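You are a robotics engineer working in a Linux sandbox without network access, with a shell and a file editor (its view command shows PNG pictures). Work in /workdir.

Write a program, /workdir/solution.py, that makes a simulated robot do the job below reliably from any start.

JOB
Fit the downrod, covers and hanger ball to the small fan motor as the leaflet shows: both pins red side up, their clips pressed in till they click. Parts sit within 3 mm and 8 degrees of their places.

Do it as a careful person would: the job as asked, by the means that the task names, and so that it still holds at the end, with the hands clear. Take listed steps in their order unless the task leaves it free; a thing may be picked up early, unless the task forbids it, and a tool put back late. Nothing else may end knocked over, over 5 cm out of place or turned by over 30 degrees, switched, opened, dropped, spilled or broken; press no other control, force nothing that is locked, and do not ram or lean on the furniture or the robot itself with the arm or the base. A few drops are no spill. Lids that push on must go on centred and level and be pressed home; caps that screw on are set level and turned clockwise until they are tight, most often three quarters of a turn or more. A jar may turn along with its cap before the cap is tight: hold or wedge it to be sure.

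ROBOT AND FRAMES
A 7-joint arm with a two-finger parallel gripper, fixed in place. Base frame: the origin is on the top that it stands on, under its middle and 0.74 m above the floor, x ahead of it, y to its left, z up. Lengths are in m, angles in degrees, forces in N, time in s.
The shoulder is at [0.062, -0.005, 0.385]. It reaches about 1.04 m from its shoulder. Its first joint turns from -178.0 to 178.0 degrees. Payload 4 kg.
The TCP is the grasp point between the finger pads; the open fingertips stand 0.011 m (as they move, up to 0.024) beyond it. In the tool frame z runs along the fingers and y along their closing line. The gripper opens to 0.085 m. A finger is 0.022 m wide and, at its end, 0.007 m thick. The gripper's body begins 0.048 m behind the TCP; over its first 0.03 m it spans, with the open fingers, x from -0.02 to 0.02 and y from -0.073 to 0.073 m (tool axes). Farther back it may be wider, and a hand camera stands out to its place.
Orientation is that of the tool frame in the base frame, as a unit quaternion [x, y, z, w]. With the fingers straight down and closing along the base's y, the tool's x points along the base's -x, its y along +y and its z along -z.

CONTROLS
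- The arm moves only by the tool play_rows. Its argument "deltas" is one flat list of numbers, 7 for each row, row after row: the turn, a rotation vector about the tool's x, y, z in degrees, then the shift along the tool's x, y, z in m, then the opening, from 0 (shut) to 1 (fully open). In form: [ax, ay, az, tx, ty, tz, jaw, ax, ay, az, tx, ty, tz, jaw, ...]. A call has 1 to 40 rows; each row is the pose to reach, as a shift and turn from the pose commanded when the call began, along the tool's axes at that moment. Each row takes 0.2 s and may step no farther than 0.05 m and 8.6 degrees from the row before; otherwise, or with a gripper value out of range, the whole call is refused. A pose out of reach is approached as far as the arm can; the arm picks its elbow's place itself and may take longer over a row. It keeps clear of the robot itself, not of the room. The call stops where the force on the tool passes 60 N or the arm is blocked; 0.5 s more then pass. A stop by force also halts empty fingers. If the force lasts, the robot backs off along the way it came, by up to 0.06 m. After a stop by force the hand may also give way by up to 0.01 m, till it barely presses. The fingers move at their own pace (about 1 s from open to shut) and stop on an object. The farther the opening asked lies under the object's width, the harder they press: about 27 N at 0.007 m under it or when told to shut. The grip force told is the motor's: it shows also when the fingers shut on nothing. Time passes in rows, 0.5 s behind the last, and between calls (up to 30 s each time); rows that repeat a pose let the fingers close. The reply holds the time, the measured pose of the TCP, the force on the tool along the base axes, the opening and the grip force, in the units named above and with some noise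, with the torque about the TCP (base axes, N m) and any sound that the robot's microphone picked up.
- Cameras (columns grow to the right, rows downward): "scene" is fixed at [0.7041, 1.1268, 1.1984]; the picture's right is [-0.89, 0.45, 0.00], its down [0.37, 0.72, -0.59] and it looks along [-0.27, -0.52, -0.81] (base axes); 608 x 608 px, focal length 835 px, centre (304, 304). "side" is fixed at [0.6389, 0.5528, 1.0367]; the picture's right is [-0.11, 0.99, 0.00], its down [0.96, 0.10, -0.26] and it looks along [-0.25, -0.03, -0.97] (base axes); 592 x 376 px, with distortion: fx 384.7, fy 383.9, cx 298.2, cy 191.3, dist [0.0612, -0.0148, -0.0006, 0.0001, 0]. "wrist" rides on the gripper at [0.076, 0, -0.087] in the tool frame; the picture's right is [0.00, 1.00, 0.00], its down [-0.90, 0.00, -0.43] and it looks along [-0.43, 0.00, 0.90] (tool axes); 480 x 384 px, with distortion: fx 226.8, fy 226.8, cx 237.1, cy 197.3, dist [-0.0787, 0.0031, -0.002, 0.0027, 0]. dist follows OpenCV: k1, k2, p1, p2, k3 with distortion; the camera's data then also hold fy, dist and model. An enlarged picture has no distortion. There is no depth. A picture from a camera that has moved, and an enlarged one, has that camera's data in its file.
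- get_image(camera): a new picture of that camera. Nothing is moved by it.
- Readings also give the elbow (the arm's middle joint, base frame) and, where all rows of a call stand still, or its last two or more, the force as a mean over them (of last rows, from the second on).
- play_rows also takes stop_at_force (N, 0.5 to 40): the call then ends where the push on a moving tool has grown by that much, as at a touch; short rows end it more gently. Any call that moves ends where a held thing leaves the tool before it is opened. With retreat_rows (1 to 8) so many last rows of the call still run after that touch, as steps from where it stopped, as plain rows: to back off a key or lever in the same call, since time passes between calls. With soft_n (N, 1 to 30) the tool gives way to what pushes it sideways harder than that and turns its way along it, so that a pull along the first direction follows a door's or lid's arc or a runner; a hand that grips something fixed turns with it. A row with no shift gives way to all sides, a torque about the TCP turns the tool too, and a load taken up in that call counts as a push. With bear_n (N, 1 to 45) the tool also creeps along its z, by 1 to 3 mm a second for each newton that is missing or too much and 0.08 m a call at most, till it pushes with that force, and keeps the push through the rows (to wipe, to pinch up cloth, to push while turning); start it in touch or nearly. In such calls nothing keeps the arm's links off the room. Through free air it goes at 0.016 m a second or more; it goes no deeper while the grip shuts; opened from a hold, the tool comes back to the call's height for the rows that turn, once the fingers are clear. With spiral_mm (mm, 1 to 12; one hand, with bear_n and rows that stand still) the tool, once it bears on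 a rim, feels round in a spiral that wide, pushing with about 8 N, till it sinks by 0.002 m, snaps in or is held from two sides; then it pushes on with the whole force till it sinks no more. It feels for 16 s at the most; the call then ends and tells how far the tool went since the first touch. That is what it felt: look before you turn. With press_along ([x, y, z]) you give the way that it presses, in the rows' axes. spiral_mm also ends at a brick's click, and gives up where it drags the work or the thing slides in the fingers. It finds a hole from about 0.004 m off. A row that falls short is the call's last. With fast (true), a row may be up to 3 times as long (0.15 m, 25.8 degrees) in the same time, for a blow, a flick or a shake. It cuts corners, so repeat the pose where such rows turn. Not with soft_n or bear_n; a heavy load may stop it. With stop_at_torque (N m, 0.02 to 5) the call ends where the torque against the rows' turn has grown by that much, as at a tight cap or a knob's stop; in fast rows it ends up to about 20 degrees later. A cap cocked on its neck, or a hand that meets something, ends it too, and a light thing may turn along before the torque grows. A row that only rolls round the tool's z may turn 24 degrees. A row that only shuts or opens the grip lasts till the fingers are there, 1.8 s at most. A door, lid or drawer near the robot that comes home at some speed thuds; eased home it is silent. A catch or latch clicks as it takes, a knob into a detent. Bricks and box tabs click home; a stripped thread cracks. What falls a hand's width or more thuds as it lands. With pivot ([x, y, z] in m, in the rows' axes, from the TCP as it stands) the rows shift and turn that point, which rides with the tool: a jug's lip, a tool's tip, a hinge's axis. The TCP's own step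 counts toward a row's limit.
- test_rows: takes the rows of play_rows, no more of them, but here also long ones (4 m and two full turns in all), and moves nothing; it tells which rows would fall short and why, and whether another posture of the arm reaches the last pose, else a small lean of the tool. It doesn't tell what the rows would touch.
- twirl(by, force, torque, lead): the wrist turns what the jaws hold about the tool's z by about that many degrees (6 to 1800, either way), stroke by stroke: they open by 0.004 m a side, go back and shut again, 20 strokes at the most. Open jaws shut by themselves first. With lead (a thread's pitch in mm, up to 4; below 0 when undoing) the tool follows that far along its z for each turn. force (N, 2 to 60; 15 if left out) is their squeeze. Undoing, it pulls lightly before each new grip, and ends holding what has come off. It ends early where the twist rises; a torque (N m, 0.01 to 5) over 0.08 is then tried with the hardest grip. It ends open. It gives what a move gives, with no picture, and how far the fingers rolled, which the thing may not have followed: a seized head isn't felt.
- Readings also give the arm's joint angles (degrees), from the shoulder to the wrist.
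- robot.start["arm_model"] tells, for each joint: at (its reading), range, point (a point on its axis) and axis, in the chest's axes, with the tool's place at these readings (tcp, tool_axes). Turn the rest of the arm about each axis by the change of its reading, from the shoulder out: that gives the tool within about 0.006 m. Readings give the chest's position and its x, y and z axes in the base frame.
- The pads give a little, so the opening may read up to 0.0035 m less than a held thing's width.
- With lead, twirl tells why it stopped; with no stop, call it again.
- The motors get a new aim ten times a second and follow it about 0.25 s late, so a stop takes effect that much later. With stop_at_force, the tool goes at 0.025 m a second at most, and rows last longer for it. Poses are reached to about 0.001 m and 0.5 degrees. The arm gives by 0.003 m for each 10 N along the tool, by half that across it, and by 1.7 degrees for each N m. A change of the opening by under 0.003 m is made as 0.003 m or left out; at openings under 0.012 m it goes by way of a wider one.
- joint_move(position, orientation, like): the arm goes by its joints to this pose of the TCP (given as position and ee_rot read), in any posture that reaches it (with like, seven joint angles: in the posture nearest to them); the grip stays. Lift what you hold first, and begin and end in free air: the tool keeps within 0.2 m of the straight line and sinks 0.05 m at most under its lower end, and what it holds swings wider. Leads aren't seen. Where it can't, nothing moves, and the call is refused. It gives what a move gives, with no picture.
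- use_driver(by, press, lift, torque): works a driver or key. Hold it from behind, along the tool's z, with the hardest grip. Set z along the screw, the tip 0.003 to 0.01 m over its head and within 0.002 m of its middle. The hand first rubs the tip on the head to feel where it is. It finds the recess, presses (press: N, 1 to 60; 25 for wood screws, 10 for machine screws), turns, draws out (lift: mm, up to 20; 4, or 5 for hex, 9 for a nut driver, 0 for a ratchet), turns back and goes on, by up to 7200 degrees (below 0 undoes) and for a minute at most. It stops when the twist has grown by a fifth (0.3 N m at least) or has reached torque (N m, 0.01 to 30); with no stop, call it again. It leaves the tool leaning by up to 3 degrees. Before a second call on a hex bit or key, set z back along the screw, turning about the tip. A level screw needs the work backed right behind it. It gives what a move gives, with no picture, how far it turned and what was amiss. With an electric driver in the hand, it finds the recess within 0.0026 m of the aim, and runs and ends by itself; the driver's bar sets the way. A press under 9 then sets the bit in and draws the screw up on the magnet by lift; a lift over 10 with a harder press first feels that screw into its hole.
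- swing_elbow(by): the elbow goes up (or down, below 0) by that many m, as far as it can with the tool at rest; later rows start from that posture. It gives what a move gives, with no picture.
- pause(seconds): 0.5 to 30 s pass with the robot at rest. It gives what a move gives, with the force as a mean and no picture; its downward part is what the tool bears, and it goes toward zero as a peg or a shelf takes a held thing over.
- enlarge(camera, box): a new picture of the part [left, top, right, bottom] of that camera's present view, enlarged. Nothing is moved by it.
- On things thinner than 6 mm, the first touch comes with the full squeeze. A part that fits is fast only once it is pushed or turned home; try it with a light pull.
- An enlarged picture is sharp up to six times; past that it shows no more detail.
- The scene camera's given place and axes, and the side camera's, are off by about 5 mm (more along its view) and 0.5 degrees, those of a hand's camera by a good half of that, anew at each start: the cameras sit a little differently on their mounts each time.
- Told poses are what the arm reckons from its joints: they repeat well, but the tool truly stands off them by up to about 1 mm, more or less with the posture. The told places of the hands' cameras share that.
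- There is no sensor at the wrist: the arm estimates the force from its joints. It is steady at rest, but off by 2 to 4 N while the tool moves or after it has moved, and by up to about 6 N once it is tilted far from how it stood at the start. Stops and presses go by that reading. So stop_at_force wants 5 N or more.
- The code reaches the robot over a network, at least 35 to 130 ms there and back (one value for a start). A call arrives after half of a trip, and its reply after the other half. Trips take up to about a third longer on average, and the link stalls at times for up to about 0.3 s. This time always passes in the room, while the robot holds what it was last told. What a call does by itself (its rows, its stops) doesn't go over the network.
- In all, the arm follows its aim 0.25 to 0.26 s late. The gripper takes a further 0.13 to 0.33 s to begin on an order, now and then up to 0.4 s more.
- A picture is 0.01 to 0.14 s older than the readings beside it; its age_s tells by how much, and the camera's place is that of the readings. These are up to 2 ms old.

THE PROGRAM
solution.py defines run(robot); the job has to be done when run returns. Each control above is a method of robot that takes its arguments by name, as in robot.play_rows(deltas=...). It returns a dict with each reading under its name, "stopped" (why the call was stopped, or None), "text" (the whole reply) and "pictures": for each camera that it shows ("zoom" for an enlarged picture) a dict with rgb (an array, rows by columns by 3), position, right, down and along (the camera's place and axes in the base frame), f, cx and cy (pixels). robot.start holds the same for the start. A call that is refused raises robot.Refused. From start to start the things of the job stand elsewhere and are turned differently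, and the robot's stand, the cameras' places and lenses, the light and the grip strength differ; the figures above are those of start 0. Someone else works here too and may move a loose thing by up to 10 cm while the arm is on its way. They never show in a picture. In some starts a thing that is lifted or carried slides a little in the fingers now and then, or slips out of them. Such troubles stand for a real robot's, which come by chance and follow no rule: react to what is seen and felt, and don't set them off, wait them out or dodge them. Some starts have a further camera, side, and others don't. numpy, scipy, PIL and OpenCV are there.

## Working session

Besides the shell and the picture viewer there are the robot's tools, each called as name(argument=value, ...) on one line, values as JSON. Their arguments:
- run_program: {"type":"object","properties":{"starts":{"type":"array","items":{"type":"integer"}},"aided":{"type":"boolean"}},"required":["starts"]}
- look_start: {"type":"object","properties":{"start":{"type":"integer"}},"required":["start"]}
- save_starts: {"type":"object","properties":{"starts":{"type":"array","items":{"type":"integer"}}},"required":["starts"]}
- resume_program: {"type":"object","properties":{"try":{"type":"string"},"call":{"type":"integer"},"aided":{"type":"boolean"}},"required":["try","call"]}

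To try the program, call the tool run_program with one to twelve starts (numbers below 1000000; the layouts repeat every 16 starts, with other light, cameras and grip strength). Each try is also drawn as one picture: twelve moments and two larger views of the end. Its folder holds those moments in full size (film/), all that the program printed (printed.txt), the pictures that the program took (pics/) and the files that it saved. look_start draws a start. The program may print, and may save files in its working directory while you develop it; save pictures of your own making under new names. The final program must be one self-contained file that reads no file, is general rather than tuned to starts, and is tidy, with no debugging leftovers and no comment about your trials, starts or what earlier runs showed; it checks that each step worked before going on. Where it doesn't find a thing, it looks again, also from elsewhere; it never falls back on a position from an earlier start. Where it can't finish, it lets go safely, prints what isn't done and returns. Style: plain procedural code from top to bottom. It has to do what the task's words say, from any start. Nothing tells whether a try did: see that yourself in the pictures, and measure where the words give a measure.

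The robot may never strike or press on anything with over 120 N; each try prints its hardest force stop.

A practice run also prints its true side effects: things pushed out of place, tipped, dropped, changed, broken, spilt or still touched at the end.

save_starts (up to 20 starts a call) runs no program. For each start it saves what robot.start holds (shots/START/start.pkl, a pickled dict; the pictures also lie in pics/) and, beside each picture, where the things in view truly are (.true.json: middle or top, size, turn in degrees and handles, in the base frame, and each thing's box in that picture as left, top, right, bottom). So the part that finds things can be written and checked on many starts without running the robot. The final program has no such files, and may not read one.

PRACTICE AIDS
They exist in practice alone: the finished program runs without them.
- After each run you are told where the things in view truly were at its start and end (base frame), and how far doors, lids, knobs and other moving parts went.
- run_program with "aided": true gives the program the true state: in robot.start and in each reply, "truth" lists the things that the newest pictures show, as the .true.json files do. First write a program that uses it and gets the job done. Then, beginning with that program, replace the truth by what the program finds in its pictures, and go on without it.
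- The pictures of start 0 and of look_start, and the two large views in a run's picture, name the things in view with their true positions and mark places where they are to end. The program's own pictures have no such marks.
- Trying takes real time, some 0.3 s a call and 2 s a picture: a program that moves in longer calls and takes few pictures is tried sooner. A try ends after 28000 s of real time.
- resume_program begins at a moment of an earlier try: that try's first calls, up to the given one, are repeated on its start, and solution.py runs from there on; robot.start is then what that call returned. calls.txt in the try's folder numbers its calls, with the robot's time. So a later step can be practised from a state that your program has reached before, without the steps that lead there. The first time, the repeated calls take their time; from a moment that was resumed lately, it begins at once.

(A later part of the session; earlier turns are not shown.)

```bash
cd /workdir && sed -n 305,535p src/h_fit.py
```

```text
    """Takes the open hand away by the clearest of a few straight ways."""
    back, closing = -rig["aim"][:3, 2], rig["aim"][:3, 1]

    def room(way):
        poses = [shift(way * h) @ tool_now() for h in (3, 7, 12, 20, 30, distance)]
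        return sum(min(hand_room(T, rig["width"], ["table"]), 4) for T in poses) - 100 * (not in_reach(poses[-1], 3))

    inward = unit((rig["arm"]["points"][0] - rig["aim"][:3, 3]) * [1, 1, 0])
    ways = [Z, back, unit(back + Z), unit(back + 0.5 * inward), unit(Z + 0.5 * inward), unit(back - 0.5 * back[2] * Z)]
    way = max(ways, key=room)
    glide(shift(10 * unit(way - closing * (way @ closing))) @ rig["aim"], shift(way * distance) @ rig["aim"], pace=8)


def ready_jaws(opening):
    """Orders an opening for the empty hand, once nothing stands between the fingers or close beside them.

    The fingers would leave out a small change, so that is made by way of a wider opening."""
    openings = [opening + 8, opening] if 0.7 < abs(rig["width"] - opening) < 3.5 else [opening]
    for _ in range(5):
        if min(hand_room(tool_now(), width, ["table"]) for width in np.linspace(rig["width"], openings[0], 8)) > 5:
            break
        withdraw(35)
    for opening in openings:
        set_jaws(opening)


def let_go(name):
    """Opens the fingers and takes the hand away.

    For a clip they open no wider than the rod beside it allows, and leave it straight away from the pin, not to roll that."""
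    thing = things[name]
    thing.update(T=pose_of(name), held=False)
    for opening in (5.5, 6.5, 8) if kind(name) == "clip" else (thing["way"]["opening"],):
        if rig["width"] < thing["gripped"] + 2:
            set_jaws(opening)
    if stands_in_pin(name):
        glide(shift(thing["T"][:3, :3] @ [0, 4, 17]) @ rig["aim"], pace=3, stop_at_force=10)
    withdraw()


def as_gripped(name):
    """The pose in which a part is to be taken. A clip that leans in its block is set square, or it would jam there."""
    T = things[name]["T"]
    if kind(name) != "clip" or T[2, 2] < 0.95 or is_entered(name):
        return T
    across = kit()[:3, 0] * np.sign(kit()[:3, 0] @ T[:3, 0])
    return turned_about(T, carry(T, CLIP_FOOT + 5 * Z), aligning(T[:3, 0], across))


def pick(name, way):
    """Comes down on the part and takes it. Returns False if it turns out not to lie as the grip needs it."""
    thing = things[name]
    if kind(name) == "clip":
        look_from(middle_of(name), heading(-thing["T"][:3, 0]), 25, 190)
        look_at_resting(name)
    ready_jaws(way["opening"])
    travel(above(thing["T"] @ way["T"], 45, way))
    for height in (15, 0):
        look_at_resting(name)
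        if np.isinf(cost_of_taking(name, way, as_gripped(name), -0.8)):
            return False
        onto = as_gripped(name) @ way["T"]
        if glide(above(onto, height, way) @ inverse(tool_now()) @ rig["aim"], pace=3 if height else 1.5, stop_at_force=8):
            raise Trouble(f"the hand met something on its way to the {name}")
    in_hand = shift((inverse(tool_now()) @ onto)[:3, 3] * [1, 0, 1]) @ inverse(way["T"])
    set_jaws(max(0.0, way["width"] - 8))
    if rig["width"] > way["width"] + 1:
        glide(rig["aim"], dwell=3)
    if not max(0.5, way["width"] - 4) < rig["width"] < way["width"] + 2.5:
        set_jaws(way["opening"])
        thing["lost"] = True
        raise Trouble(f"the fingers did not close on the {name}")
    thing.update(T=in_hand, anchor=in_hand, held=True, way=way, gripped=rig["width"])
    return True


def lift(name):
    """Lifts the part that was just taken; one that sticks is left where it is."""
    start = rig["aim"]
    freed = start @ shift(0, 0, -30) if things[name]["way"].get("ducks") else shift(0, 0, 14) @ start
    if glide(freed, pace=2.5, stop_at_force=9 if kind(name) == "clip" else 20):
        glide(start, pace=2, stop_at_force=9)
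        let_go(name)
        raise Trouble(f"the {name} sticks")
    glide(shift(0, 0, 16) @ freed, raised(freed, 31), pace=5)
    leave_the_edge(name)
    if not sees_load(name):
        raise Trouble(f"the {name} is not seen in the fingers")


def leave_the_edge(name):
    """Carries a part that was lifted near the table's edge in over the board, as far as the way is clear."""
    start, middle, points = rig["aim"], middle_of(name), hand_points(rig["width"])
    steps = [length * turn(Z, azimuth)[:3, 0] for length in (30, 60, 90) for azimuth in range(0, 360, 20)]
    gains = [(safety(middle + step) - safety(middle) - 0.2 * np.linalg.norm(step), shift(step) @ start) for step in steps]
    for T in best_first(gains, 10) if carry(inverse(kit()), middle)[1] < TABLE_EDGE + 80 else []:
        if in_reach(T) and settle_near(T, rig["joints"]) is not None and all(
                clearance(carry(pose, points)) > 12 for pose in steps_through([start, T], 15)):
            return glide(T, pace=5, stop_at_force=10)


def sidesteps(name, step):
    """Small steps to the sides of a part's way in, first across the edges of the cross holes."""
    first = Z if kind(name) == "pin" else X
    return [step * k * side for k in (1, 2, 3) for side in (first, -first, Y, -Y)]


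def lay_down(name, place):
    """Sets the held part down by feel, then looks how it has come to rest."""
    travel(shift(0, 0, 45) @ place @ inverse(things[name]["T"]))
    for height in (28, 14) if kind(name) in ("rod", "clip") else (6,):
        sees_load(name)
        steer(name, shift(0, 0, height) @ place, pace=4, stop_at_force=6)
    for aside in [0 * X] + sidesteps(name, 0.5):
        steer(name, shift(0, 0, -0.5) @ place @ shift(aside), pace=1.2, stop_at_force=6)
        if kind(name) != "clip" or pose_of(name)[2, 3] < place[2, 3] + 4:
            break
        steer(name, shift(0, 0, 13) @ place @ shift(aside), pace=2)
    let_go(name)
    if kind(name) != "clip":
        look_from(middle_of(name), outward(middle_of(name)), -10, 260)
        if not recognise(name, things[name]["T"], fallen=True):
            things[name]["lost"] = True


def put_aside(name):
    """Lays the held part down on an open spot: upright if the grip allows that, else as it hangs."""
    part, way = kind(name), present_grip(name)
    for gap, rest in product((0, 12), (rests(part)[0], grounded(part, pose_of(name)))):
        for poses in places(name, rest) if clears_floor(part, shift(0, 0, gap) @ rest, way) else []:
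            for _, place in cheapest(poses, lambda T: cost_of_taking(name, way, shift(0, 0, gap) @ T, -0.8), 18):
                return lay_down(name, shift(0, 0, gap) @ place)
    raise Impasse(f"there is no place to put the {name} down")


def goals_for(name, first, last=0.0):
    """The ways through which the part may go, from so far short of its seat to so far.

    A symmetric part may go in with a spin; a pin that lies rolled in its hole may be left with some of that roll."""
    options = [(0, 0, 0)]
    if things[name]["shape"].get("plain"):
        options = [(0, spin, 0) for spin in range(0, 360, 15)]
    elif name in ("rod", "ball"):
        options = [(abs(wrapped(spin - yaw_of(name))), spin, 0) for spin in (0, 180)]
    elif kind(name) == "pin" and is_entered(name):
        options += [(5 * abs(roll), 0, roll) for roll in range(-150, 151, 15) if abs(roll) < abs(roll_of(name)) - 20]
    stops = list(np.linspace(last, first, int((first - last) / 45) + 2))
    if kind(name) == "clip":
        stops.append(last - 2)
    return [dict(cost=cost, spin=spin, roll=roll, short=last,
                 poses=[seat_of(name, short) @ turn(Z, spin) @ turn(X, roll) for short in stops]) for cost, spin, roll in options]


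def aimed(name, way, goal):
    """The grip together with where it is to leave the part. A symmetric part's turn is counted from that goal."""
    thing, spin = things[name], turn(Z, goal["spin"])
    thing["T"] = thing["T"] @ inverse(spin)
    return dict(way, T=spin @ way["T"], short=goal["short"], roll=goal["roll"])


def exchange(name):
    """Names the other end of the rod its top, or gives the name of the first pin or clip to the second."""
    if name == "rod":
        things[name]["T"] = things[name]["T"] @ shift(0, 0, ROD_LENGTH) @ turn(Y, 180)
    else:
        twin = name.replace("lower", "upper")
        things[name], things[twin] = things[twin], things[name]


def choose_plan(name):
    """A grip, then either the goal to push the part to or the place to lay it down for a better grip.

    As a last resort there is neither: the part is just to be taken out of its corner."""
    if is_entered(name):
        rolled = kind(name) == "pin" and abs(roll_of(name)) > 5
        return plan_taking(name, goals_for(name, max(misfit(name)[0], 0)), False, rolling_grips() if rolled else ())
    choice = not things[name]["held"] and name in ("rod", "lower pin", "lower clip")
    resorts = dict(pin=[(0, True), (14, False), (14, True)], clip=[(6, False), (0, True)]).get(kind(name), [(0, True)])
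    for last, relay in [(0, False), *resorts]:
        for _ in range(1 + choice):
            if plan := plan_taking(name, goals_for(name, HALTS[kind(name)][0], last), relay):
                return plan
            if choice:
                exchange(name)
    if not things[name]["held"]:
        ways = (dict(way, ducks=ducks) for ducks in (False, True) for way in grips(kind(name)))
        for _, way in cheapest(ways, lambda way: cost_of_taking(name, way, things[name]["T"]), 12):
            return way, None, None
    return None


def follow_plan(name, way, goal, place):
    """Takes the part as planned, and lays it down again if that is the plan. Returns whether it is held ready to be fitted."""
    entered = is_entered(name)
    if goal:
        way = aimed(name, way, goal)
    if held():
        things[name].update(way=way, anchor=things[name]["T"])
    elif not pick(name, way):
        return False
    elif not entered:
        lift(name)
    if has_slid(name):
        return False
    if place is not None:
        lay_down(name, place)
    elif goal is None:
        put_aside(name)
    return goal is not None


def fetch(name):
    """Gets the part into a grip in which it can be fitted. Where there is none, it looks at the part anew, once."""
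    looked_anew = False
    for _ in range(12):
        lost = [n for n, thing in things.items() if thing.get("lost")]
        if lost and not held():
            search(lost, [middle_of(n) for n in lost])
        plan = choose_plan(name)
        if plan is None and held():
            free_hand()
        elif plan is None and (looked_anew or is_entered(name)):
            break
        elif plan is None:
            things[name]["lost"] = looked_anew = True
        elif follow_plan(name, *plan):
            return
    raise Impasse(f"there is no way to take the {name}")


# ---------------------------------------------------------------- fitting parts
```

```bash
cd /workdir && cat src/e_plan.py
```

```text
# ---------------------------------------------------------------- choosing grips

# How a part may rest on a level top, as turns about its y: first as it is needed, then ever farther from that.
TILTS = dict(rod=(0, 90), pin=(-6.6, 90), clip=(0, 90, -90), cover=(0, 96.5), ring=(0,), canopy=(0, 51, 180), ball=(0, 103, 180))


def kind(name):
    return name.split()[-1]


def grounded(part, T):
    """The part turned as T turns it, with its middle over the origin and its lowest point level with that."""
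    middle = carry(T, SHAPES[part]["bound"][0])
    return shift(-middle[0], -middle[1], -carry(T, SHAPES[part]["skin"])[:, 2].min()) @ T


def rests(part):
    return [grounded(part, turn(Y, tilt)) for tilt in TILTS[part]]


def grip(rotation, point, across, depth, width, opening, cost=0.0, makeshift=False):
    """A way to hold a part: the point, in the part's frame, lies so far across the pads and so deep between them.

    A makeshift grip only serves to bring the part to a better place."""
    pinch = np.array([across, 0, fingertip(width) - depth])
    return dict(T=shift(point) @ rotation @ shift(-pinch), pinch=pinch, width=width, opening=opening, cost=cost,
                makeshift=makeshift, tight=False)


def present_grip(name):
    """The grip in which the held part is seen to be."""
    return dict(things[name]["way"], T=inverse(things[name]["T"]), slack=1.0)


def head_grip(roll, side, lean, depth, skew=0, outward=0.0):
    """By two sides of a pin's head, the pads ending flush with it or so much farther out."""
    flush = 11 - (5 - depth * np.sin(np.radians(lean))) / np.cos(np.radians(lean))
    return grip(turn(X, roll) @ hand_turn(90 - 90 * side + skew, side * lean), (5.5 + outward, 0, 0), -side * flush * (lean >= 0),
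                depth, (14 if roll % 180 else 12) + abs(skew) / 11, 24 + abs(skew) / 8,
                abs(lean) / 4 - 4 * depth + 5 * abs(skew) + 10 * outward, skew != 0)


def pin_grips():
    """By two sides of the head; by the head's ends, over the shank; or by the shank."""
    ways = []
    for roll, side in product((0, 90, 180, 270), (1, -1)):
        for lean, depth, skew in product((-45, -35, -25, -12, 0, 10, 18, 25, 35, 50), (3, 1.5, 0, -1.5), (0, -25, 25)):
            ways.append(head_grip(roll, side, lean, depth, skew))
        for lean, across in product((0, 15, 25, 35, 45, 55, 65), (-9, -6, -1, 1, 6, 9)):
            ways.append(grip(turn(X, roll + (90 - lean if roll % 180 else lean)) @ hand_turn(90 * side), (5.5, 0, 0), across,
                             -4.3 if lean == 45 else -3.7, 11, 22, 20 + abs(lean - 40) / 2 + abs(across), True))
        for lean, low in product((-35, -45, -55), (-2.5, -1.5)):
            ways.append(grip(turn(X, roll) @ hand_turn(90 - 90 * side, side * lean), carry(turn(X, roll), (-21, 0, low)),
                             -11 * side, 0, 6, 20, 60 + low))
    for roll, side, lean, along, depth in product(range(0, 360, 15), (1, -1), (-40, -20, 0, 20, 40), (-14, -22, -32), (3, 1.2)):
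        ways.append(grip(turn(X, roll) @ hand_turn(90 - 90 * side, side * lean), (along, 0, 0), 8 * side * np.sign(lean),
                         depth, 6, 16, 130 + abs(lean) / 2 - along - 5 * depth, True))
    return ways


def rolling_grips():
    """By the outer end of the head of a pin in its hole, which leaves room to roll the hand with it.

    Such a pin can't pop out, so the pads need not be square to the head."""
    ways = []
    for aslant, lean, roll, side in product((0, 15, -15, 30, -30), (18, 25, 10, 35), (0, 90, 180, 270), (1, -1)):
        way = head_grip(roll, side, lean, 2.5, outward=3.5)
        ways.append(dict(way, T=turn(X, aslant) @ way["T"], width=way["width"] + abs(aslant) / 12, opening=21 + abs(aslant) / 10,
                         cost=way["cost"] + 3 * abs(aslant)))
    return ways


def clip_grips():
    """By the faces of the loop, with a corner of the pads, from the side to which it bulges."""
    ways = []
    for side, lean, y, z in product((1, -1), (0, 12, 25, 32, 40), (-6, -2, 1, 2.5, 3.5, 4.5, 5.5), (27, 29, 31, 32.5, 34)):
        way = grip(hand_turn(90 * side, side * lean), (0, y, z), -11 * side, 0, WIRE, 13)
        across, _, along = carry(inverse(way["T"]), SHAPES["clip"]["lines"][:, :3]).T
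        ways.append(dict(way, cost=40 - np.sum((np.abs(across) < 11) & (along < fingertip(WIRE)))))
    return ways


def loop_pinches():
    """Ways to come down round the outer part of a clip's loop, for which there is room even beside the rod."""
    return [grip(hand_turn(90 * side, side * lean), (0, y, 33), -11 * side, 0, 7, 7.5, 10 * y + lean / 3)
            for y, lean, side in product((4.5, 5.5, 6.5), (12, 25, 32, 40), (1, -1))]


def fingertip_presses(slant):
    """Ways to set the shut fingertips on a clip's loop, whose top lies at this slant from the pin's axis."""
    top = CLIP_PIVOT + np.linalg.norm(CLIP_TOP - CLIP_PIVOT) * Z
    ways = [grip(hand_turn(90 + 90 * side, side * lean), top, -across * side, 0, 0, 0, 3 * lean + across + 6 * (side < 0))
            for lean, across, side in product((0, 4, 7, 10), (0, 4, 7), (1, -1))]
    return [dict(way, T=turned_about(way["T"], CLIP_PIVOT, turn(X, slant))) for way in ways]


@cache
def grips(part):
    """The ways to hold a part, the best first. Tight ones, for want of room, open less and go nearer to things."""
    around, steep, across = range(0, 360, 15), (-55, -45, -35, 35, 45), (-115, -90, -65, 65, 90, 115)
    if part == "rod":
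        ways = [grip(hand_turn(a, lean), (0, 0, 136), 0, 12, 21.3, 40, abs(lean) + abs(wrapped(a, 180)) / 3)
                for a in around for lean in (0, -12, -24)]
        ways += [grip(hand_turn(a, lean), (0, 0, 128), 0, 1.5, 21.3, 36, 90) for a in range(0, 360, 5) for lean in steep]
        ways += [grip(hand_turn(a, lean), (0, 0, 76), 0, 3, 21.3, 36, 150, True) for a in range(0, 360, 10) for lean in across]
    elif part == "ball":
        ways = [grip(hand_turn(a, lean), (0, 0, 41), 0, 11, 32, 50, abs(lean)) for a in around for lean in (0, -12, -24)]
        ways += [grip(hand_turn(a, lean), (0, 0, 39), 0, 6, 32, 50, 40 + abs(lean)) for a in around for lean in steep]
        ways += [grip(hand_turn(a, lean), (0, 0, 17), 0, 4, 45.5, 64, 200, True) for a in around for lean in (-135, -145, 135, 145)]
        ways += [grip(hand_turn(a, lean), (0, 0, 33), 0, 5, 32, 50, 150, True) for a in around for lean in across]
    elif part == "cover":
        ways = [grip(hand_turn(a, lean), (0, 0, 74.5), -4, 8, 36, 56, abs(lean + 42)) for a in around for lean in (-42, -50)]
        ways += [grip(hand_turn(a, lean), (0, 0, 75), 0, 5, 36, 56, 150, True) for a in around for lean in across]
    elif part == "ring":
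        ways = [grip(hand_turn(a, lean), (0, 0, 2), -10.5, 0.5, 58, 76, abs(lean + 44)) for a in around for lean in (-44, -52)]
    elif part == "canopy":
        ways = [grip(turn(Z, a) @ turn(Y, 16) @ hand_turn(side, lean), carry(turn(Z, a), (56.5, 0, 45)), 0, 7, 3.8, 20, abs(lean))
                for a in around for side in (90, 270) for lean in (0, -15)]
    elif part == "clip":
        ways = clip_grips()
    else:
        ways = pin_grips()
    ways += [dict(way, opening=way["width"] + 6, cost=way["cost"] + 250, tight=True) for way in ways if part != "clip"]
    return sorted(ways, key=lambda way: way["cost"])


def floor_distance(part, T):
    """How far a part at T is off the board and the table; below zero, how deep it is in them."""
    points = carry(inverse(kit()) @ T, SHAPES[part]["skin"])
    return float(min(SHAPES["board"]["distance"](points).min(), points[:, 2].min()))


def hand_room(T, width, without):
    return clearance(carry(T, hand_shape(width)["skin"]), without)


def points_down(T):
    return T[2, 2] < -0.45


def above(T, height, way):
    """The tool's pose from which it comes down on T in the plane of its pads; under an overhang, at last along its fingers."""
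    along = min(height, 45) if way.get("ducks") else 0
    return shift((height - along) * unit(Z - T[2, 1] * T[:3, 1])) @ T @ shift(0, 0, -along)


def awkwardness(T):
    """How strained the arm's easiest posture is; much more near a pose to which no way was found before."""
    strains = [abs(q[2]) + 0.15 * abs(q[4]) + 0.15 * abs(q[6]) + 2 * max(0, 25 - q[3]) + np.abs(beyond_range(q, 15)).sum()
               for q in postures(T, rig["joints"])]
    return min(strains, default=np.inf) + 300 * sum(sum(apart(T, pose)) < 20 for pose in rig["barred"])


def cost_of_taking(name, way, pose, margin=0.0):
    """How awkward it is for the open hand to come down on the part at this pose; infinite if it can't."""
    T = pose @ way["T"]
    if not (points_down(T) and in_reach(T, 6 + 3 * margin) and in_reach(above(T, 45, way), 6 + 3 * margin)):
        return np.inf
    gap, margin = floor_distance(kind(name), pose), margin - 0.6 * way["tight"]
    T = shift(0, 0, -gap * (abs(gap) < 2.5)) @ T   # a part that seems all but to touch the floor does
    clear = (min(hand_room(T, w, [name]) for w in (way["width"], way["opening"])) > 1.0 + margin
             and hand_room(T, way["opening"], [name, "board", "table"]) > 2.5 + margin
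             and all(hand_room(above(T, h, way), way["opening"], [name]) > 4 + 3 * min(margin, 0) for h in range(15, 200, 18)))
    return way["cost"] + max(awkwardness(T), awkwardness(above(T, 45, way))) if clear else np.inf


def cheapest(options, cost, tries):
    """The first few options whose cost is finite, as pairs of cost and option, the cheapest first."""
    rated = ((c, option) for option in options if np.isfinite(c := cost(option)))
    return sorted(islice(rated, tries), key=lambda pair: pair[0])


def cost_of_fitting(name, way, goal, known):
    """How awkward it is to bring the part through the goal's poses with this grip; infinite if it can't be done."""
    tools, slack = [pose @ way["T"] for pose in goal["poses"]], way.get("slack", 0.0)
    key = tuple(np.round(tools[0].ravel(), 2))
    if key not in known:
        clear = not way["makeshift"] and all(points_down(T) and in_reach(T, 6 - 3 * slack) for T in tools)
        clear = clear and all(hand_room(T, way["width"], [name]) > 0.6 - slack for T in tools)
        clear = clear and hand_room(tools[0], way["width"] + 3.5, [name]) > -0.7 - slack
        known[key] = max(awkwardness(T) for T in tools) if clear else np.inf
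    return goal["cost"] + known[key]


def is_vacant(name, T):
    """Whether nothing else is known to be where this part would be."""
    column = carry(T, SHAPES[kind(name)]["bound"][0]) + np.outer(range(-8, 9, 4), Z)
    return clearance(column, [name, "board", "table", "holders"]) > 2


def holder_poses(name):
    """The poses that the part would have in the kit's holders for it, as far as these are empty."""
    poses = dict(rod=[shift(*ROD_HOLDER, BOARD_TOP) @ turn(Z, 25)],
                 clip=[shift(*block, 13.7) @ shift(-CLIP_FOOT) for block in CLIP_BLOCKS])
    return [kit() @ T for T in poses.get(kind(name), []) if is_vacant(name, kit() @ T)]


def safety(point):
    """How far a point is from where a small part would be out of reach: past the table's edge or under the motor's rim."""
    x, y, _ = carry(inverse(kit()), point)
    return min(y - TABLE_EDGE, np.hypot(x, y) - 80, 110)


def free_spots(name):
    """Open places on the board, in easy reach, the roomiest first."""
    spots = []
    for x, y in product(range(-320, 321, 20), range(-140, 81, 20)):
        spot = carry(kit(), [x, y, BOARD_TOP])
        room = clearance(spot[None] + [0, 0, 12], [name, "board", "table"])
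        far = np.linalg.norm((spot - rig["arm"]["points"][0])[:2]) / rig["arm"]["span"]
        if room > things[name]["shape"]["bound"][1] + 8:
            way_there = np.linalg.norm(spot - pose_of(name)[:3, 3])
            spots.append((min(room, safety(spot) - 20) - 300 * max(0, abs(far - 0.72) - 0.1) - 0.05 * way_there, spot))
    apart_spots = []
    for _, spot in sorted(spots, key=lambda pair: -pair[0]):
        if all(np.linalg.norm(spot - other) > 55 for other in apart_spots):
            apart_spots.append(spot)
    return apart_spots


def places(name, rest):
    """For each spot, the poses in which the part may be laid down so. An upright rod or clip goes into its holder."""
    if kind(name) == "clip" and rest[2, 2] > 0.999:
        return [[T, turned_about(T, carry(T, CLIP_FOOT), turn(Z, 180))] for T in holder_poses(name)]
    spots = [T[:3, 3] for T in holder_poses(name) if rest[2, 2] > 0.999] + free_spots(name)[:8]
    return [[shift(spot) @ turn(Z, yaw) @ rest for yaw in range(0, 360, 20)] for spot in spots]


def clears_floor(part, rest, way):
    T = rest @ way["T"]
    return points_down(T) and (part == "clip" or carry(T, hand_shape(way["opening"])["skin"])[:, 2].min() > 0.4)


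def plan_taking(name, goals, relay=True, more_ways=()):
    """A grip and the goal that it leads to; or, failing that, a grip and a place to lay the part down first.

    A held part keeps its grip. Returns None if there is no plan."""
    part, pose, known = kind(name), pose_of(name), {}
    ways = sorted([*grips(part), *more_ways], key=lambda way: way["cost"])

    def best_goal(way):
        return min(((cost_of_fitting(name, way, goal, known), goal) for goal in goals), key=lambda pair: pair[0])

    def taking(at, rest, tries):
        """The grips that can take the part at a pose and then fit it or, given a rest, lay it down so."""
        in_hand = at is pose and things[name]["held"]

        def cost(way):
            if not points_down(at @ way["T"]) or rest is not None and not clears_floor(part, rest, way):
                return np.inf
            onward = best_goal(way)[0] if rest is None else 0.0
            return onward if in_hand or np.isinf(onward) else onward + cost_of_taking(name, way, at)
        return cheapest([present_grip(name)] if in_hand else ways, cost, tries)

    for _, way in taking(pose, None, 24):
        return way, best_goal(way)[1], None
    if not relay or not any(np.isfinite(best_goal(way)[0]) for way in ways):
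        return None
    upright, *fallen = rests(part)[:1 if part in ("rod", "clip") else 2]
    steps = [(upright, None), (grounded(part, pose), upright)]
    for rest, next_rest in steps + [step for T in fallen for step in ((T, upright), (grounded(part, pose), T))]:
        firsts = taking(pose, rest, 40)
        for poses in places(name, rest) if firsts else []:
            plans = []
            for place in poses:
                for cost, (first, way) in cheapest(firsts, lambda f: cost_of_taking(name, f[1], place, -0.8), 1):
                    plans += [(first + cost + onward, way, place) for onward, _ in taking(place, next_rest, 1)]
            if plans:
                _, way, place = min(plans, key=lambda plan: plan[0])
                return way, None, place
    return None
```

```bash
cd /workdir && cat src/d_arm.py
```

```text
# ---------------------------------------------------------------- the arm's postures and clearance

def chain(joints):
    """The tool's pose, and each joint's point and axis, at these joint angles."""
    arm, T = rig["arm"], np.eye(4)
    points, axes = [], []
    for point, axis, change in zip(arm["points"], arm["axes"], joints - arm["at"]):
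        points.append(carry(T, point))
        axes.append(T[:3, :3] @ axis)
        step = turn(axis, change)
        step[:3, 3] = point - step[:3, :3] @ point
        T = T @ step
    return T @ arm["tool"], np.array(points), np.array(axes)


def beyond_range(joints, margin):
    low, high = rig["arm"]["range"].T
    return joints - np.clip(joints, low + margin, high - margin)


def settle(goal, joints, limits=1.0):
    """Joint angles near the given ones that reach the goal, elbow up and off the joints' ends; None if there are none."""
    for _ in range(40):
        T, points, axes = chain(joints)
        miss = np.r_[T[:3, 3] - goal[:3, 3], 5 * turn_vector(T @ inverse(goal))]
        over = beyond_range(joints, np.array([25, 3, 25, 6, 25, 10, 25]))
        J = np.vstack([np.radians(np.cross(axes, T[:3, 3] - points)).T, 5 * axes.T,
                       0.02 * np.eye(7)[2], 0.1 * limits * np.diag(over != 0), 0.03 * np.eye(7)])
        step = np.linalg.lstsq(J, -np.r_[miss, 0.02 * joints[2], 0.1 * limits * over, np.zeros(7)], rcond=None)[0]
        joints = joints + step * min(1.0, 20 / (np.abs(step).max() + 1e-9))
        if np.abs(step).max() < 0.3:
            break
    return joints if np.linalg.norm(miss) < 4 and not (limits and beyond_range(joints, 2.5).any()) else None


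def stretch(T):
    """How far the wrist is from the shoulder with the tool at T."""
    return float(np.linalg.norm(carry(T, rig["arm"]["wrist"]) - rig["arm"]["points"][1]))


def in_reach(T, spare=6.0):
    return 0.37 * rig["arm"]["span"] < stretch(T) < rig["arm"]["span"] - spare


def postures(goal, near):
    """The postures that reach the goal, the easiest first."""
    if not in_reach(goal, 2.0):
        return []
    outward = heading(carry(goal, rig["arm"]["wrist"]) - rig["arm"]["points"][0])
    plain = settle(goal, np.array([outward, 40, 0, 80, 5, 50, wrapped(heading(goal[:3, 0]) - outward)]), limits=0)
    if plain is None:
        return []
    found = []
    for seed in (wrapped(plain), wrapped(plain * [1, 1, 1, 1, 1, -1, 1] + [0, 0, 0, 0, 180, 0, 180])):
        others = [seed - 360 * np.sign(seed[k]) * np.eye(7)[k] for k in (4, 6) if abs(seed[k]) > 150]
        found += [q for q in (settle(goal, s) for s in [seed] + others) if q is not None and arm_clearance(q) > 0]
    return sorted(found, key=lambda q: 2 * abs(q[2]) + 0.4 * abs(q[4]) + 0.6 * np.abs(q - near).max())


def kit():
    return things["board"]["T"]


def room_clearance(points):
    """How far points of the kit frame are from the leaflet, the wiring boxes beside the board and the wall."""
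    x, y, z = points.T
    leaflet = np.max([np.abs(x) - 265, z - 270, 0.87 * (140 - y) + 0.5 * z], axis=0)
    return np.min([leaflet, np.max([405 - x, 40 - y, z - 45], axis=0), 470 - y], axis=0)


def clearance(points, without=()):
    """The least distance from these points to what stands on the table."""
    if "motor" not in things:
        return float(points[:, 2].min() - 240)
    least = min(room_clearance(carry(inverse(kit()), points)).min(), STAND["distance"](points).min())
    if "table" not in without:
        least = min(least, points[:, 2].min())
    for name, thing in things.items():
        if name not in without and not thing["held"] and not thing.get("lost"):
            middle, radius = thing["shape"]["bound"]
            near = points[np.linalg.norm(points - carry(thing["T"], middle), axis=1) < radius + max(least, 0)]
            if len(near):
                least = min(least, thing["shape"]["distance"](carry(inverse(thing["T"]), near)).min())
    return float(least)


def links(joints, count):
    """Points along the middle of the upper arm, the forearm and the wrist."""
    T, points, _ = chain(joints)
    corners = [points[1], points[3], points[5], carry(T, [0, 0, -180])]
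    return np.vstack([np.linspace(a, b, count) for a, b in zip(corners, corners[1:])])


def arm_clearance(joints):
    return clearance(links(joints, 6)) - 50


def hand_points(width):
    """Points all over the hand and what it holds, in the tool frame."""
    load = [carry(t["T"], t["shape"]["skin"]) for t in things.values() if t["held"]]
    return np.vstack([hand_shape(width)["skin"]] + load)


# ---------------------------------------------------------------- moving

def take_reading(reply):
    T = shift(1000 * np.asarray(reply["position"]))
    T[:3, :3] = Rotation.from_quat(reply["ee_rot"]).as_matrix()
    rig.update(tool=T, width=1000 * reply["width"], joints=np.array(reply["joint angles"], float),
               force=np.array(reply["force"], float), still=False)
    rig["heard"] = rig.get("heard", "") + str(reply.get("heard") or "")
    return reply


def set_up(robot):
    start, model = robot.start, robot.start["arm_model"]
    things.clear()
    rig.clear()
    take_reading(start)
    chest = shift(1000 * np.asarray(start["chest position"]))
    chest[:3, :3] = np.transpose(start["chest axes"])
    tool = shift(1000 * np.asarray(model["tcp"]))
    tool[:3, :3] = Rotation.from_matrix(np.transpose(model["tool_axes"])).as_matrix()
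    tool = chest @ tool
    points = carry(chest, 1000 * np.asarray(model["point"]))
    rig["arm"] = dict(points=points, axes=unit(np.asarray(model["axis"]) @ chest[:3, :3].T), tool=tool,
                      at=np.array(model["at"]), range=np.array(model["range"], float), wrist=carry(inverse(tool), points[5]),
                      span=np.linalg.norm(points[3] - points[1]) + np.linalg.norm(points[5] - points[3]))
    rig["arm"]["range"][1, 0] = -6.0   # farther back the upper arm comes near the pole
    rig.update(robot=robot, aim=tool.copy(), opening=FULL_OPENING, drift=np.eye(4), still=True, barred=[],
               cameras=start["pictures"], mount=inverse(tool) @ camera_pose(start["pictures"]["wrist"]),
               lens=dict(wrist=estimate(np.eye(4), [3, 3, 4, 0.3, 0.3, 0.3]),
                         scene=estimate(np.eye(4), [5, 5, 10, 0.5, 0.5, 0.5])))


def held():
    return next((name for name, thing in things.items() if thing["held"]), None)


def check_grip(reply):
    """Notices when the held part is no longer between the fingers."""
    name = held()
    if name and ("left the tool" in str(reply["stopped"]) or rig["width"] < max(0.5, things[name]["gripped"] - 4)):
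        things[name].update(T=rig["tool"] @ things[name]["T"], held=False, lost=True)
        raise Trouble(f"the {name} slipped out of the fingers")


def steps_through(poses, pace):
    """Steps of pace mm that lead from the first pose straight through the others."""
    steps = []
    for last, goal in zip(poses, poses[1:]):
        D = inverse(last) @ goal
        count = int(max(np.linalg.norm(D[:3, 3]) / pace, np.linalg.norm(turn_vector(D)) / min(7.0, 2 * pace))) + 1
        steps += [last @ shift(D[:3, 3] * k / count) @ turn(turn_vector(D), k / count) for k in range(1, count + 1)]
    return steps


def rows_of(poses):
    offsets = [inverse(rig["aim"]) @ T for T in poses]
    return [float(v) for D in offsets for v in (*turn_vector(D), *D[:3, 3] / 1000, rig["opening"] / FULL_OPENING)]


def glide(*goals, pace=25.0, dwell=0, **how):
    """Moves in straight lines through the goals. Returns why the move stopped early, or None."""
    steps = steps_through([rig["aim"], *goals], pace) + [goals[-1]] * dwell
    for first in range(0, len(steps), 40):
        poses = steps[first:first + 40]
        reply = take_reading(rig["robot"].play_rows(deltas=rows_of(poses), **how))
        distance, angle = apart(rig["tool"], poses[-1])
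        stopped = reply["stopped"] or ("it fell short" if distance > 20 or angle > 6 else None)
        rig["aim"] = (rig["tool"] if stopped or "bear_n" in how else poses[-1]).copy()
        check_grip(reply)
        if stopped:
            return stopped
    return None


def set_jaws(opening):
    """Orders an opening for the empty hand and waits for the fingers."""
    before, rig["opening"] = rig["width"], opening
    if abs(before - opening) > 1:
        glide(rig["aim"])
    for _ in range(3):
        if opening > before + 2 and abs(rig["width"] - opening) > 1.5:
            glide(rig["aim"], dwell=2)


def raised(T, height):
    """T lifted by so much, and drawn in or pushed out as far as the arm's reach asks."""
    T = shift(0, 0, height) @ T
    outward = unit((carry(T, rig["arm"]["wrist"]) - rig["arm"]["points"][1]) * [1, 1, 0])
    for _ in range(20 if height else 0):
        if not in_reach(T):
            T = shift(outward * (5 if stretch(T) < 0.6 * rig["arm"]["span"] else -5)) @ T
    return T


def joint_path(first, last, step):
    return np.linspace(first, last, int(np.abs(last - first).max() / step) + 4)


def swing_is_clear(first, last, points, wide=False):
    """Whether turning all joints evenly from one posture to the other keeps clear and near the straight line.

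    A wide berth is kept all the way; a narrow one may shrink towards the ends."""
    path = joint_path(first, last, 3)
    poses = [chain(q)[0] for q in path]
    track = np.array([T[:3, 3] for T in poses])
    line = np.linspace(track[0], track[-1], 20)
    if np.linalg.norm(track[:, None] - line, axis=2).min(axis=1).max() > 170:
        return False
    if track[:, 2].min() < min(track[0, 2], track[-1, 2]) - 40:
        return False
    if np.ptp(track[:, :2], axis=0).max() > 80 and min(carry(T, points)[:, 2].min() for T in poses) < OVER_LOOSE_PARTS:
        return False
    arm_room, length = min(0.0, arm_clearance(first) - 1), sum(sum(apart(A, B)) for A, B in zip(poses, poses[1:]))
    for T, q in zip(poses, path):
        from_ends = min(sum(apart(T, end)) for end in (poses[0], poses[-1]))
        berth = min(48, 8 + length / 4) if wide else min(18, 8 + from_ends / 5)
        if clearance(carry(T, points)) < berth or arm_clearance(q) < arm_room:
            return False
    return True


def climb(T, joints, level, points):
    """Poses from T up to this level, the hand getting more upright if it has to, and the last posture; None if barred."""
    height = level - T[2, 3]
    if height <= 0:
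        return [T], joints
    room, erect = min(3.0, clearance(carry(T, points)) - 0.5), turn_vector(aligning(T[:3, 2], -Z))
    for share in (0, 0.4, 0.8):
        poses = [T, raised(T, min(40.0, 0.4 * height)), raised(turned_about(T, T[:3, 3], turn(erect, share)), height)]
        end = settle_near(poses[-1], joints)
        if end is not None and not beyond_range(end, 2).any() and all(
                clearance(carry(step, points)) > room for step in steps_through(poses, 15)):
            return poses, end
    return None


def routes(goal):
    """Ways to the goal: the poses to rise through, the postures to swing through and the poses to come down through."""
    points, ends, climbs = hand_points(rig["width"]), postures(goal, rig["joints"]), {}
    choices = product(range(len(ends)), (1, 2, 3), (True, False))
    for rank, hops, wide in sorted(choices, key=lambda choice: np.dot(choice, [1.5, 1, -1.2])):
        for level in (0, *range(130, 431, 30)):
            for T, joints in (rig["aim"], rig["joints"]), (goal, ends[rank]):
                if (level, *joints) not in climbs:
                    climbs[level, *joints] = climb(T, joints, level, points)
            up, down = climbs[level, *rig["joints"]], climbs[level, *ends[rank]]
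            stops = np.linspace(up[1], down[1], hops + 1) if up and down else []
            if len(stops) and all(swing_is_clear(p, q, points, wide) for p, q in zip(stops, stops[1:])):
                yield up[0][1:], [(chain(q)[0], q) for q in stops[1:-1]] + [(down[0][-1], down[1])], down[0][-2::-1]
                break


def settle_near(goal, joints):
    """The posture in which a short straight move from these joint angles ends."""
    for _ in range(14):
        T, points, axes = chain(joints)
        miss, over = np.r_[T[:3, 3] - goal[:3, 3], 5 * turn_vector(T @ inverse(goal))], beyond_range(joints, 4)
        J = np.vstack([np.radians(np.cross(axes, T[:3, 3] - points)).T, 5 * axes.T, np.diag(over != 0), 0.3 * np.eye(7)])
        step = np.linalg.lstsq(J, -np.r_[miss, over, np.zeros(7)], rcond=None)[0]
        joints = joints + step * min(1.0, 12 / (np.abs(step).max() + 1e-9))
    return joints if np.linalg.norm(miss) < 5 else None


def swing(T, joints):
    """Turns the joints to this pose and posture; if that is refused, goes by rows or in halves. Returns whether the arm could."""
    robot = rig["robot"]
    try:
        reply = take_reading(robot.joint_move(position=(T[:3, 3] / 1000).tolist(), like=joints.tolist(),
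                                              orientation=Rotation.from_matrix(T[:3, :3]).as_quat().tolist()))
        rig["aim"] = T.copy() if apart(rig["tool"], T)[0] < 5 else rig["tool"].copy()
        check_grip(reply)
        stopped = reply["stopped"]
    except robot.Refused:
        poses = [chain(q)[0] for q in joint_path(rig["joints"], joints, 12)[1:-1]] + [T]
        if "fall short" in robot.test_rows(deltas=rows_of(poses))["text"]:
            half, before = (joints - rig["joints"]) / 2, rig["joints"]
            if np.abs(half).max() < 30 or not swing(chain(before + half)[0], before + half):
                return False
            return np.abs(before + half - rig["joints"]).max() < 25 and swing(T, joints)
        stopped = glide(*poses)
    rig["drift"] = np.eye(4)
    if stopped:
        raise Trouble("the arm was stopped on its way")
    return True


def stand_tall():
    """Lifts the hand high and turns it upright. Returns whether that changed anything."""
    points = hand_points(rig["width"])
    up = climb(rig["aim"], rig["joints"], 350, points)
    if up is None:
        return False
    top = up[0][-1]
    upright = raised(turned_about(top, top[:3, 3], aligning(top[:3, 2], -Z)), 20)
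    if sum(apart(upright, rig["aim"])) < 30 or any(clearance(carry(T, points)) < 15 for T in steps_through([top, upright], 15)):
        return False
    glide(*up[0][1:], upright)
    return True


def travel(goal):
    """Goes to the goal over everything that stands on the table; where there is no way, from higher up."""
    for _ in range(8):
        start = rig["aim"]
        for up, hops, down in routes(goal):
            if up:
                glide(*up)
            if swing_is_clear(rig["joints"], hops[0][1], hand_points(rig["width"])) and all(swing(*hop) for hop in hops):
                if down:
                    glide(*down)
                if apart(goal, rig["tool"])[0] < 6:
                    return
            if rig["aim"] is not start:
                break
        else:
            if not stand_tall():
                break
    rig["barred"].append(goal)
    raise Trouble("the arm found no clear way")


# ---------------------------------------------------------------- taking pictures

def come_to_rest():
    if not rig["still"]:
        check_grip(take_reading(rig["robot"].pause(seconds=0.6)))
        rig["still"] = True


def snapshot(camera):
    come_to_rest()
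    return make_view(rig["robot"].get_image(camera=camera)["pictures"][camera], camera)


def enlargement(camera, box):
    come_to_rest()
    return rig["robot"].enlarge(camera=camera, box=[int(v) for v in np.round(box)])["pictures"]["zoom"]


def close_up(camera, point, size):
    """An enlarged view that takes in about size mm around a point."""
    come_to_rest()
    whole = rig["cameras"][camera]
    told = rig["tool"] @ rig["mount"] if camera == "wrist" else camera_pose(whole)
    local = carry(inverse(told @ rig["lens"][camera]["T"]), point)
    flat = np.clip(local[:2] / max(local[2], 1.0), -1.3, 1.3)
    bend = whole["dist"][0] if whole.get("dist") is not None else 0.0
    frame = np.array(whole["rgb"].shape[1::-1], float)
    half = frame / 2 * np.clip(size * whole["f"] / max(local[2], 1.0) / frame[1], 1 / 6, 0.9)
    middle = np.clip(whole["f"] * flat * (1 + bend * flat @ flat) + [whole["cx"], whole["cy"]], half, frame - half)
    view = make_view(enlargement(camera, np.r_[middle - half, middle + half]), camera)
    if camera == "wrist":
        rig["tool"] = view["tool"].copy()
    return view


def mosaic():
    """One sharp view of all that the wrist camera sees beyond the fingers, put together from four enlargements."""
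    frame = np.tile(rig["cameras"]["wrist"]["rgb"].shape[1::-1], 2)
    pictures = [enlargement("wrist", frame * [u, v, u + 0.37, v + 0.37]) for u in (0.15, 0.48) for v in (0, 0.33)]
    f = pictures[0]["f"]
    starts = np.array([(-p["cx"] * f / p["f"], -p["cy"] * f / p["f"]) for p in pictures])
    ends = starts + [frame[:2] * f / p["f"] for p in pictures]
    corner = np.sort(starts, axis=0)[1]
    size = tuple((np.sort(ends, axis=0)[-2] - corner).astype(int).tolist())
    total, weights = 0.0, 0.0
    for picture, start in zip(pictures, starts):
        k, rgb = f / picture["f"], np.ascontiguousarray(picture["rgb"])
        into = np.c_[k * np.eye(2), start - corner + (k - 1) / 2]
        ramps = [np.minimum(np.arange(n), np.arange(n)[::-1]).clip(0, 25) ** 2 + 1.0 for n in rgb.shape[:2]]
        weight = cv2.warpAffine(np.outer(*ramps).astype(np.float32), into, size)[..., None] + 1e-6
        total = total + weight * cv2.warpAffine(rgb, into, size, borderMode=cv2.BORDER_REPLICATE)
        weights = weights + weight
    return make_view(dict(pictures[0], rgb=total / weights + 0.5, cx=-corner[0], cy=-corner[1]), "wrist")


def looking_at(point, azimuth, lean, distance):
    """The tool's pose that puts the point in the middle of the wrist picture."""
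    return shift(point) @ hand_turn(azimuth, lean) @ shift(-carry(rig["mount"], [0, 0, distance]))


def can_stand(T, room, width=None, without=()):
    points = carry(T, hand_points(rig["width"] if width is None else width))
    return in_reach(T) and clearance(points, without) > room and bool(postures(T, rig["joints"]))


def look_from(point, azimuth, lean, distance):
    """Brings the wrist camera to look at the point, as nearly from the given side as the arm and the room allow."""
    options = [(abs(a) / 3 + abs(b) + c / 3, a, b, c) for a in range(-180, 180, 15)
               for b in range(-50, 41, 10) for c in (0, 30, 70, 120, 180) if abs(lean + b) <= 56]
    poses = (looking_at(point, azimuth + a, lean + b, distance + c) for _, a, b, c in sorted(options))
    for T in islice((T for T in poses if can_stand(T, 22)), 0, 60, 20):
        with suppress(Trouble):
            return travel(T)
    raise Trouble("the camera can't be brought there")
```

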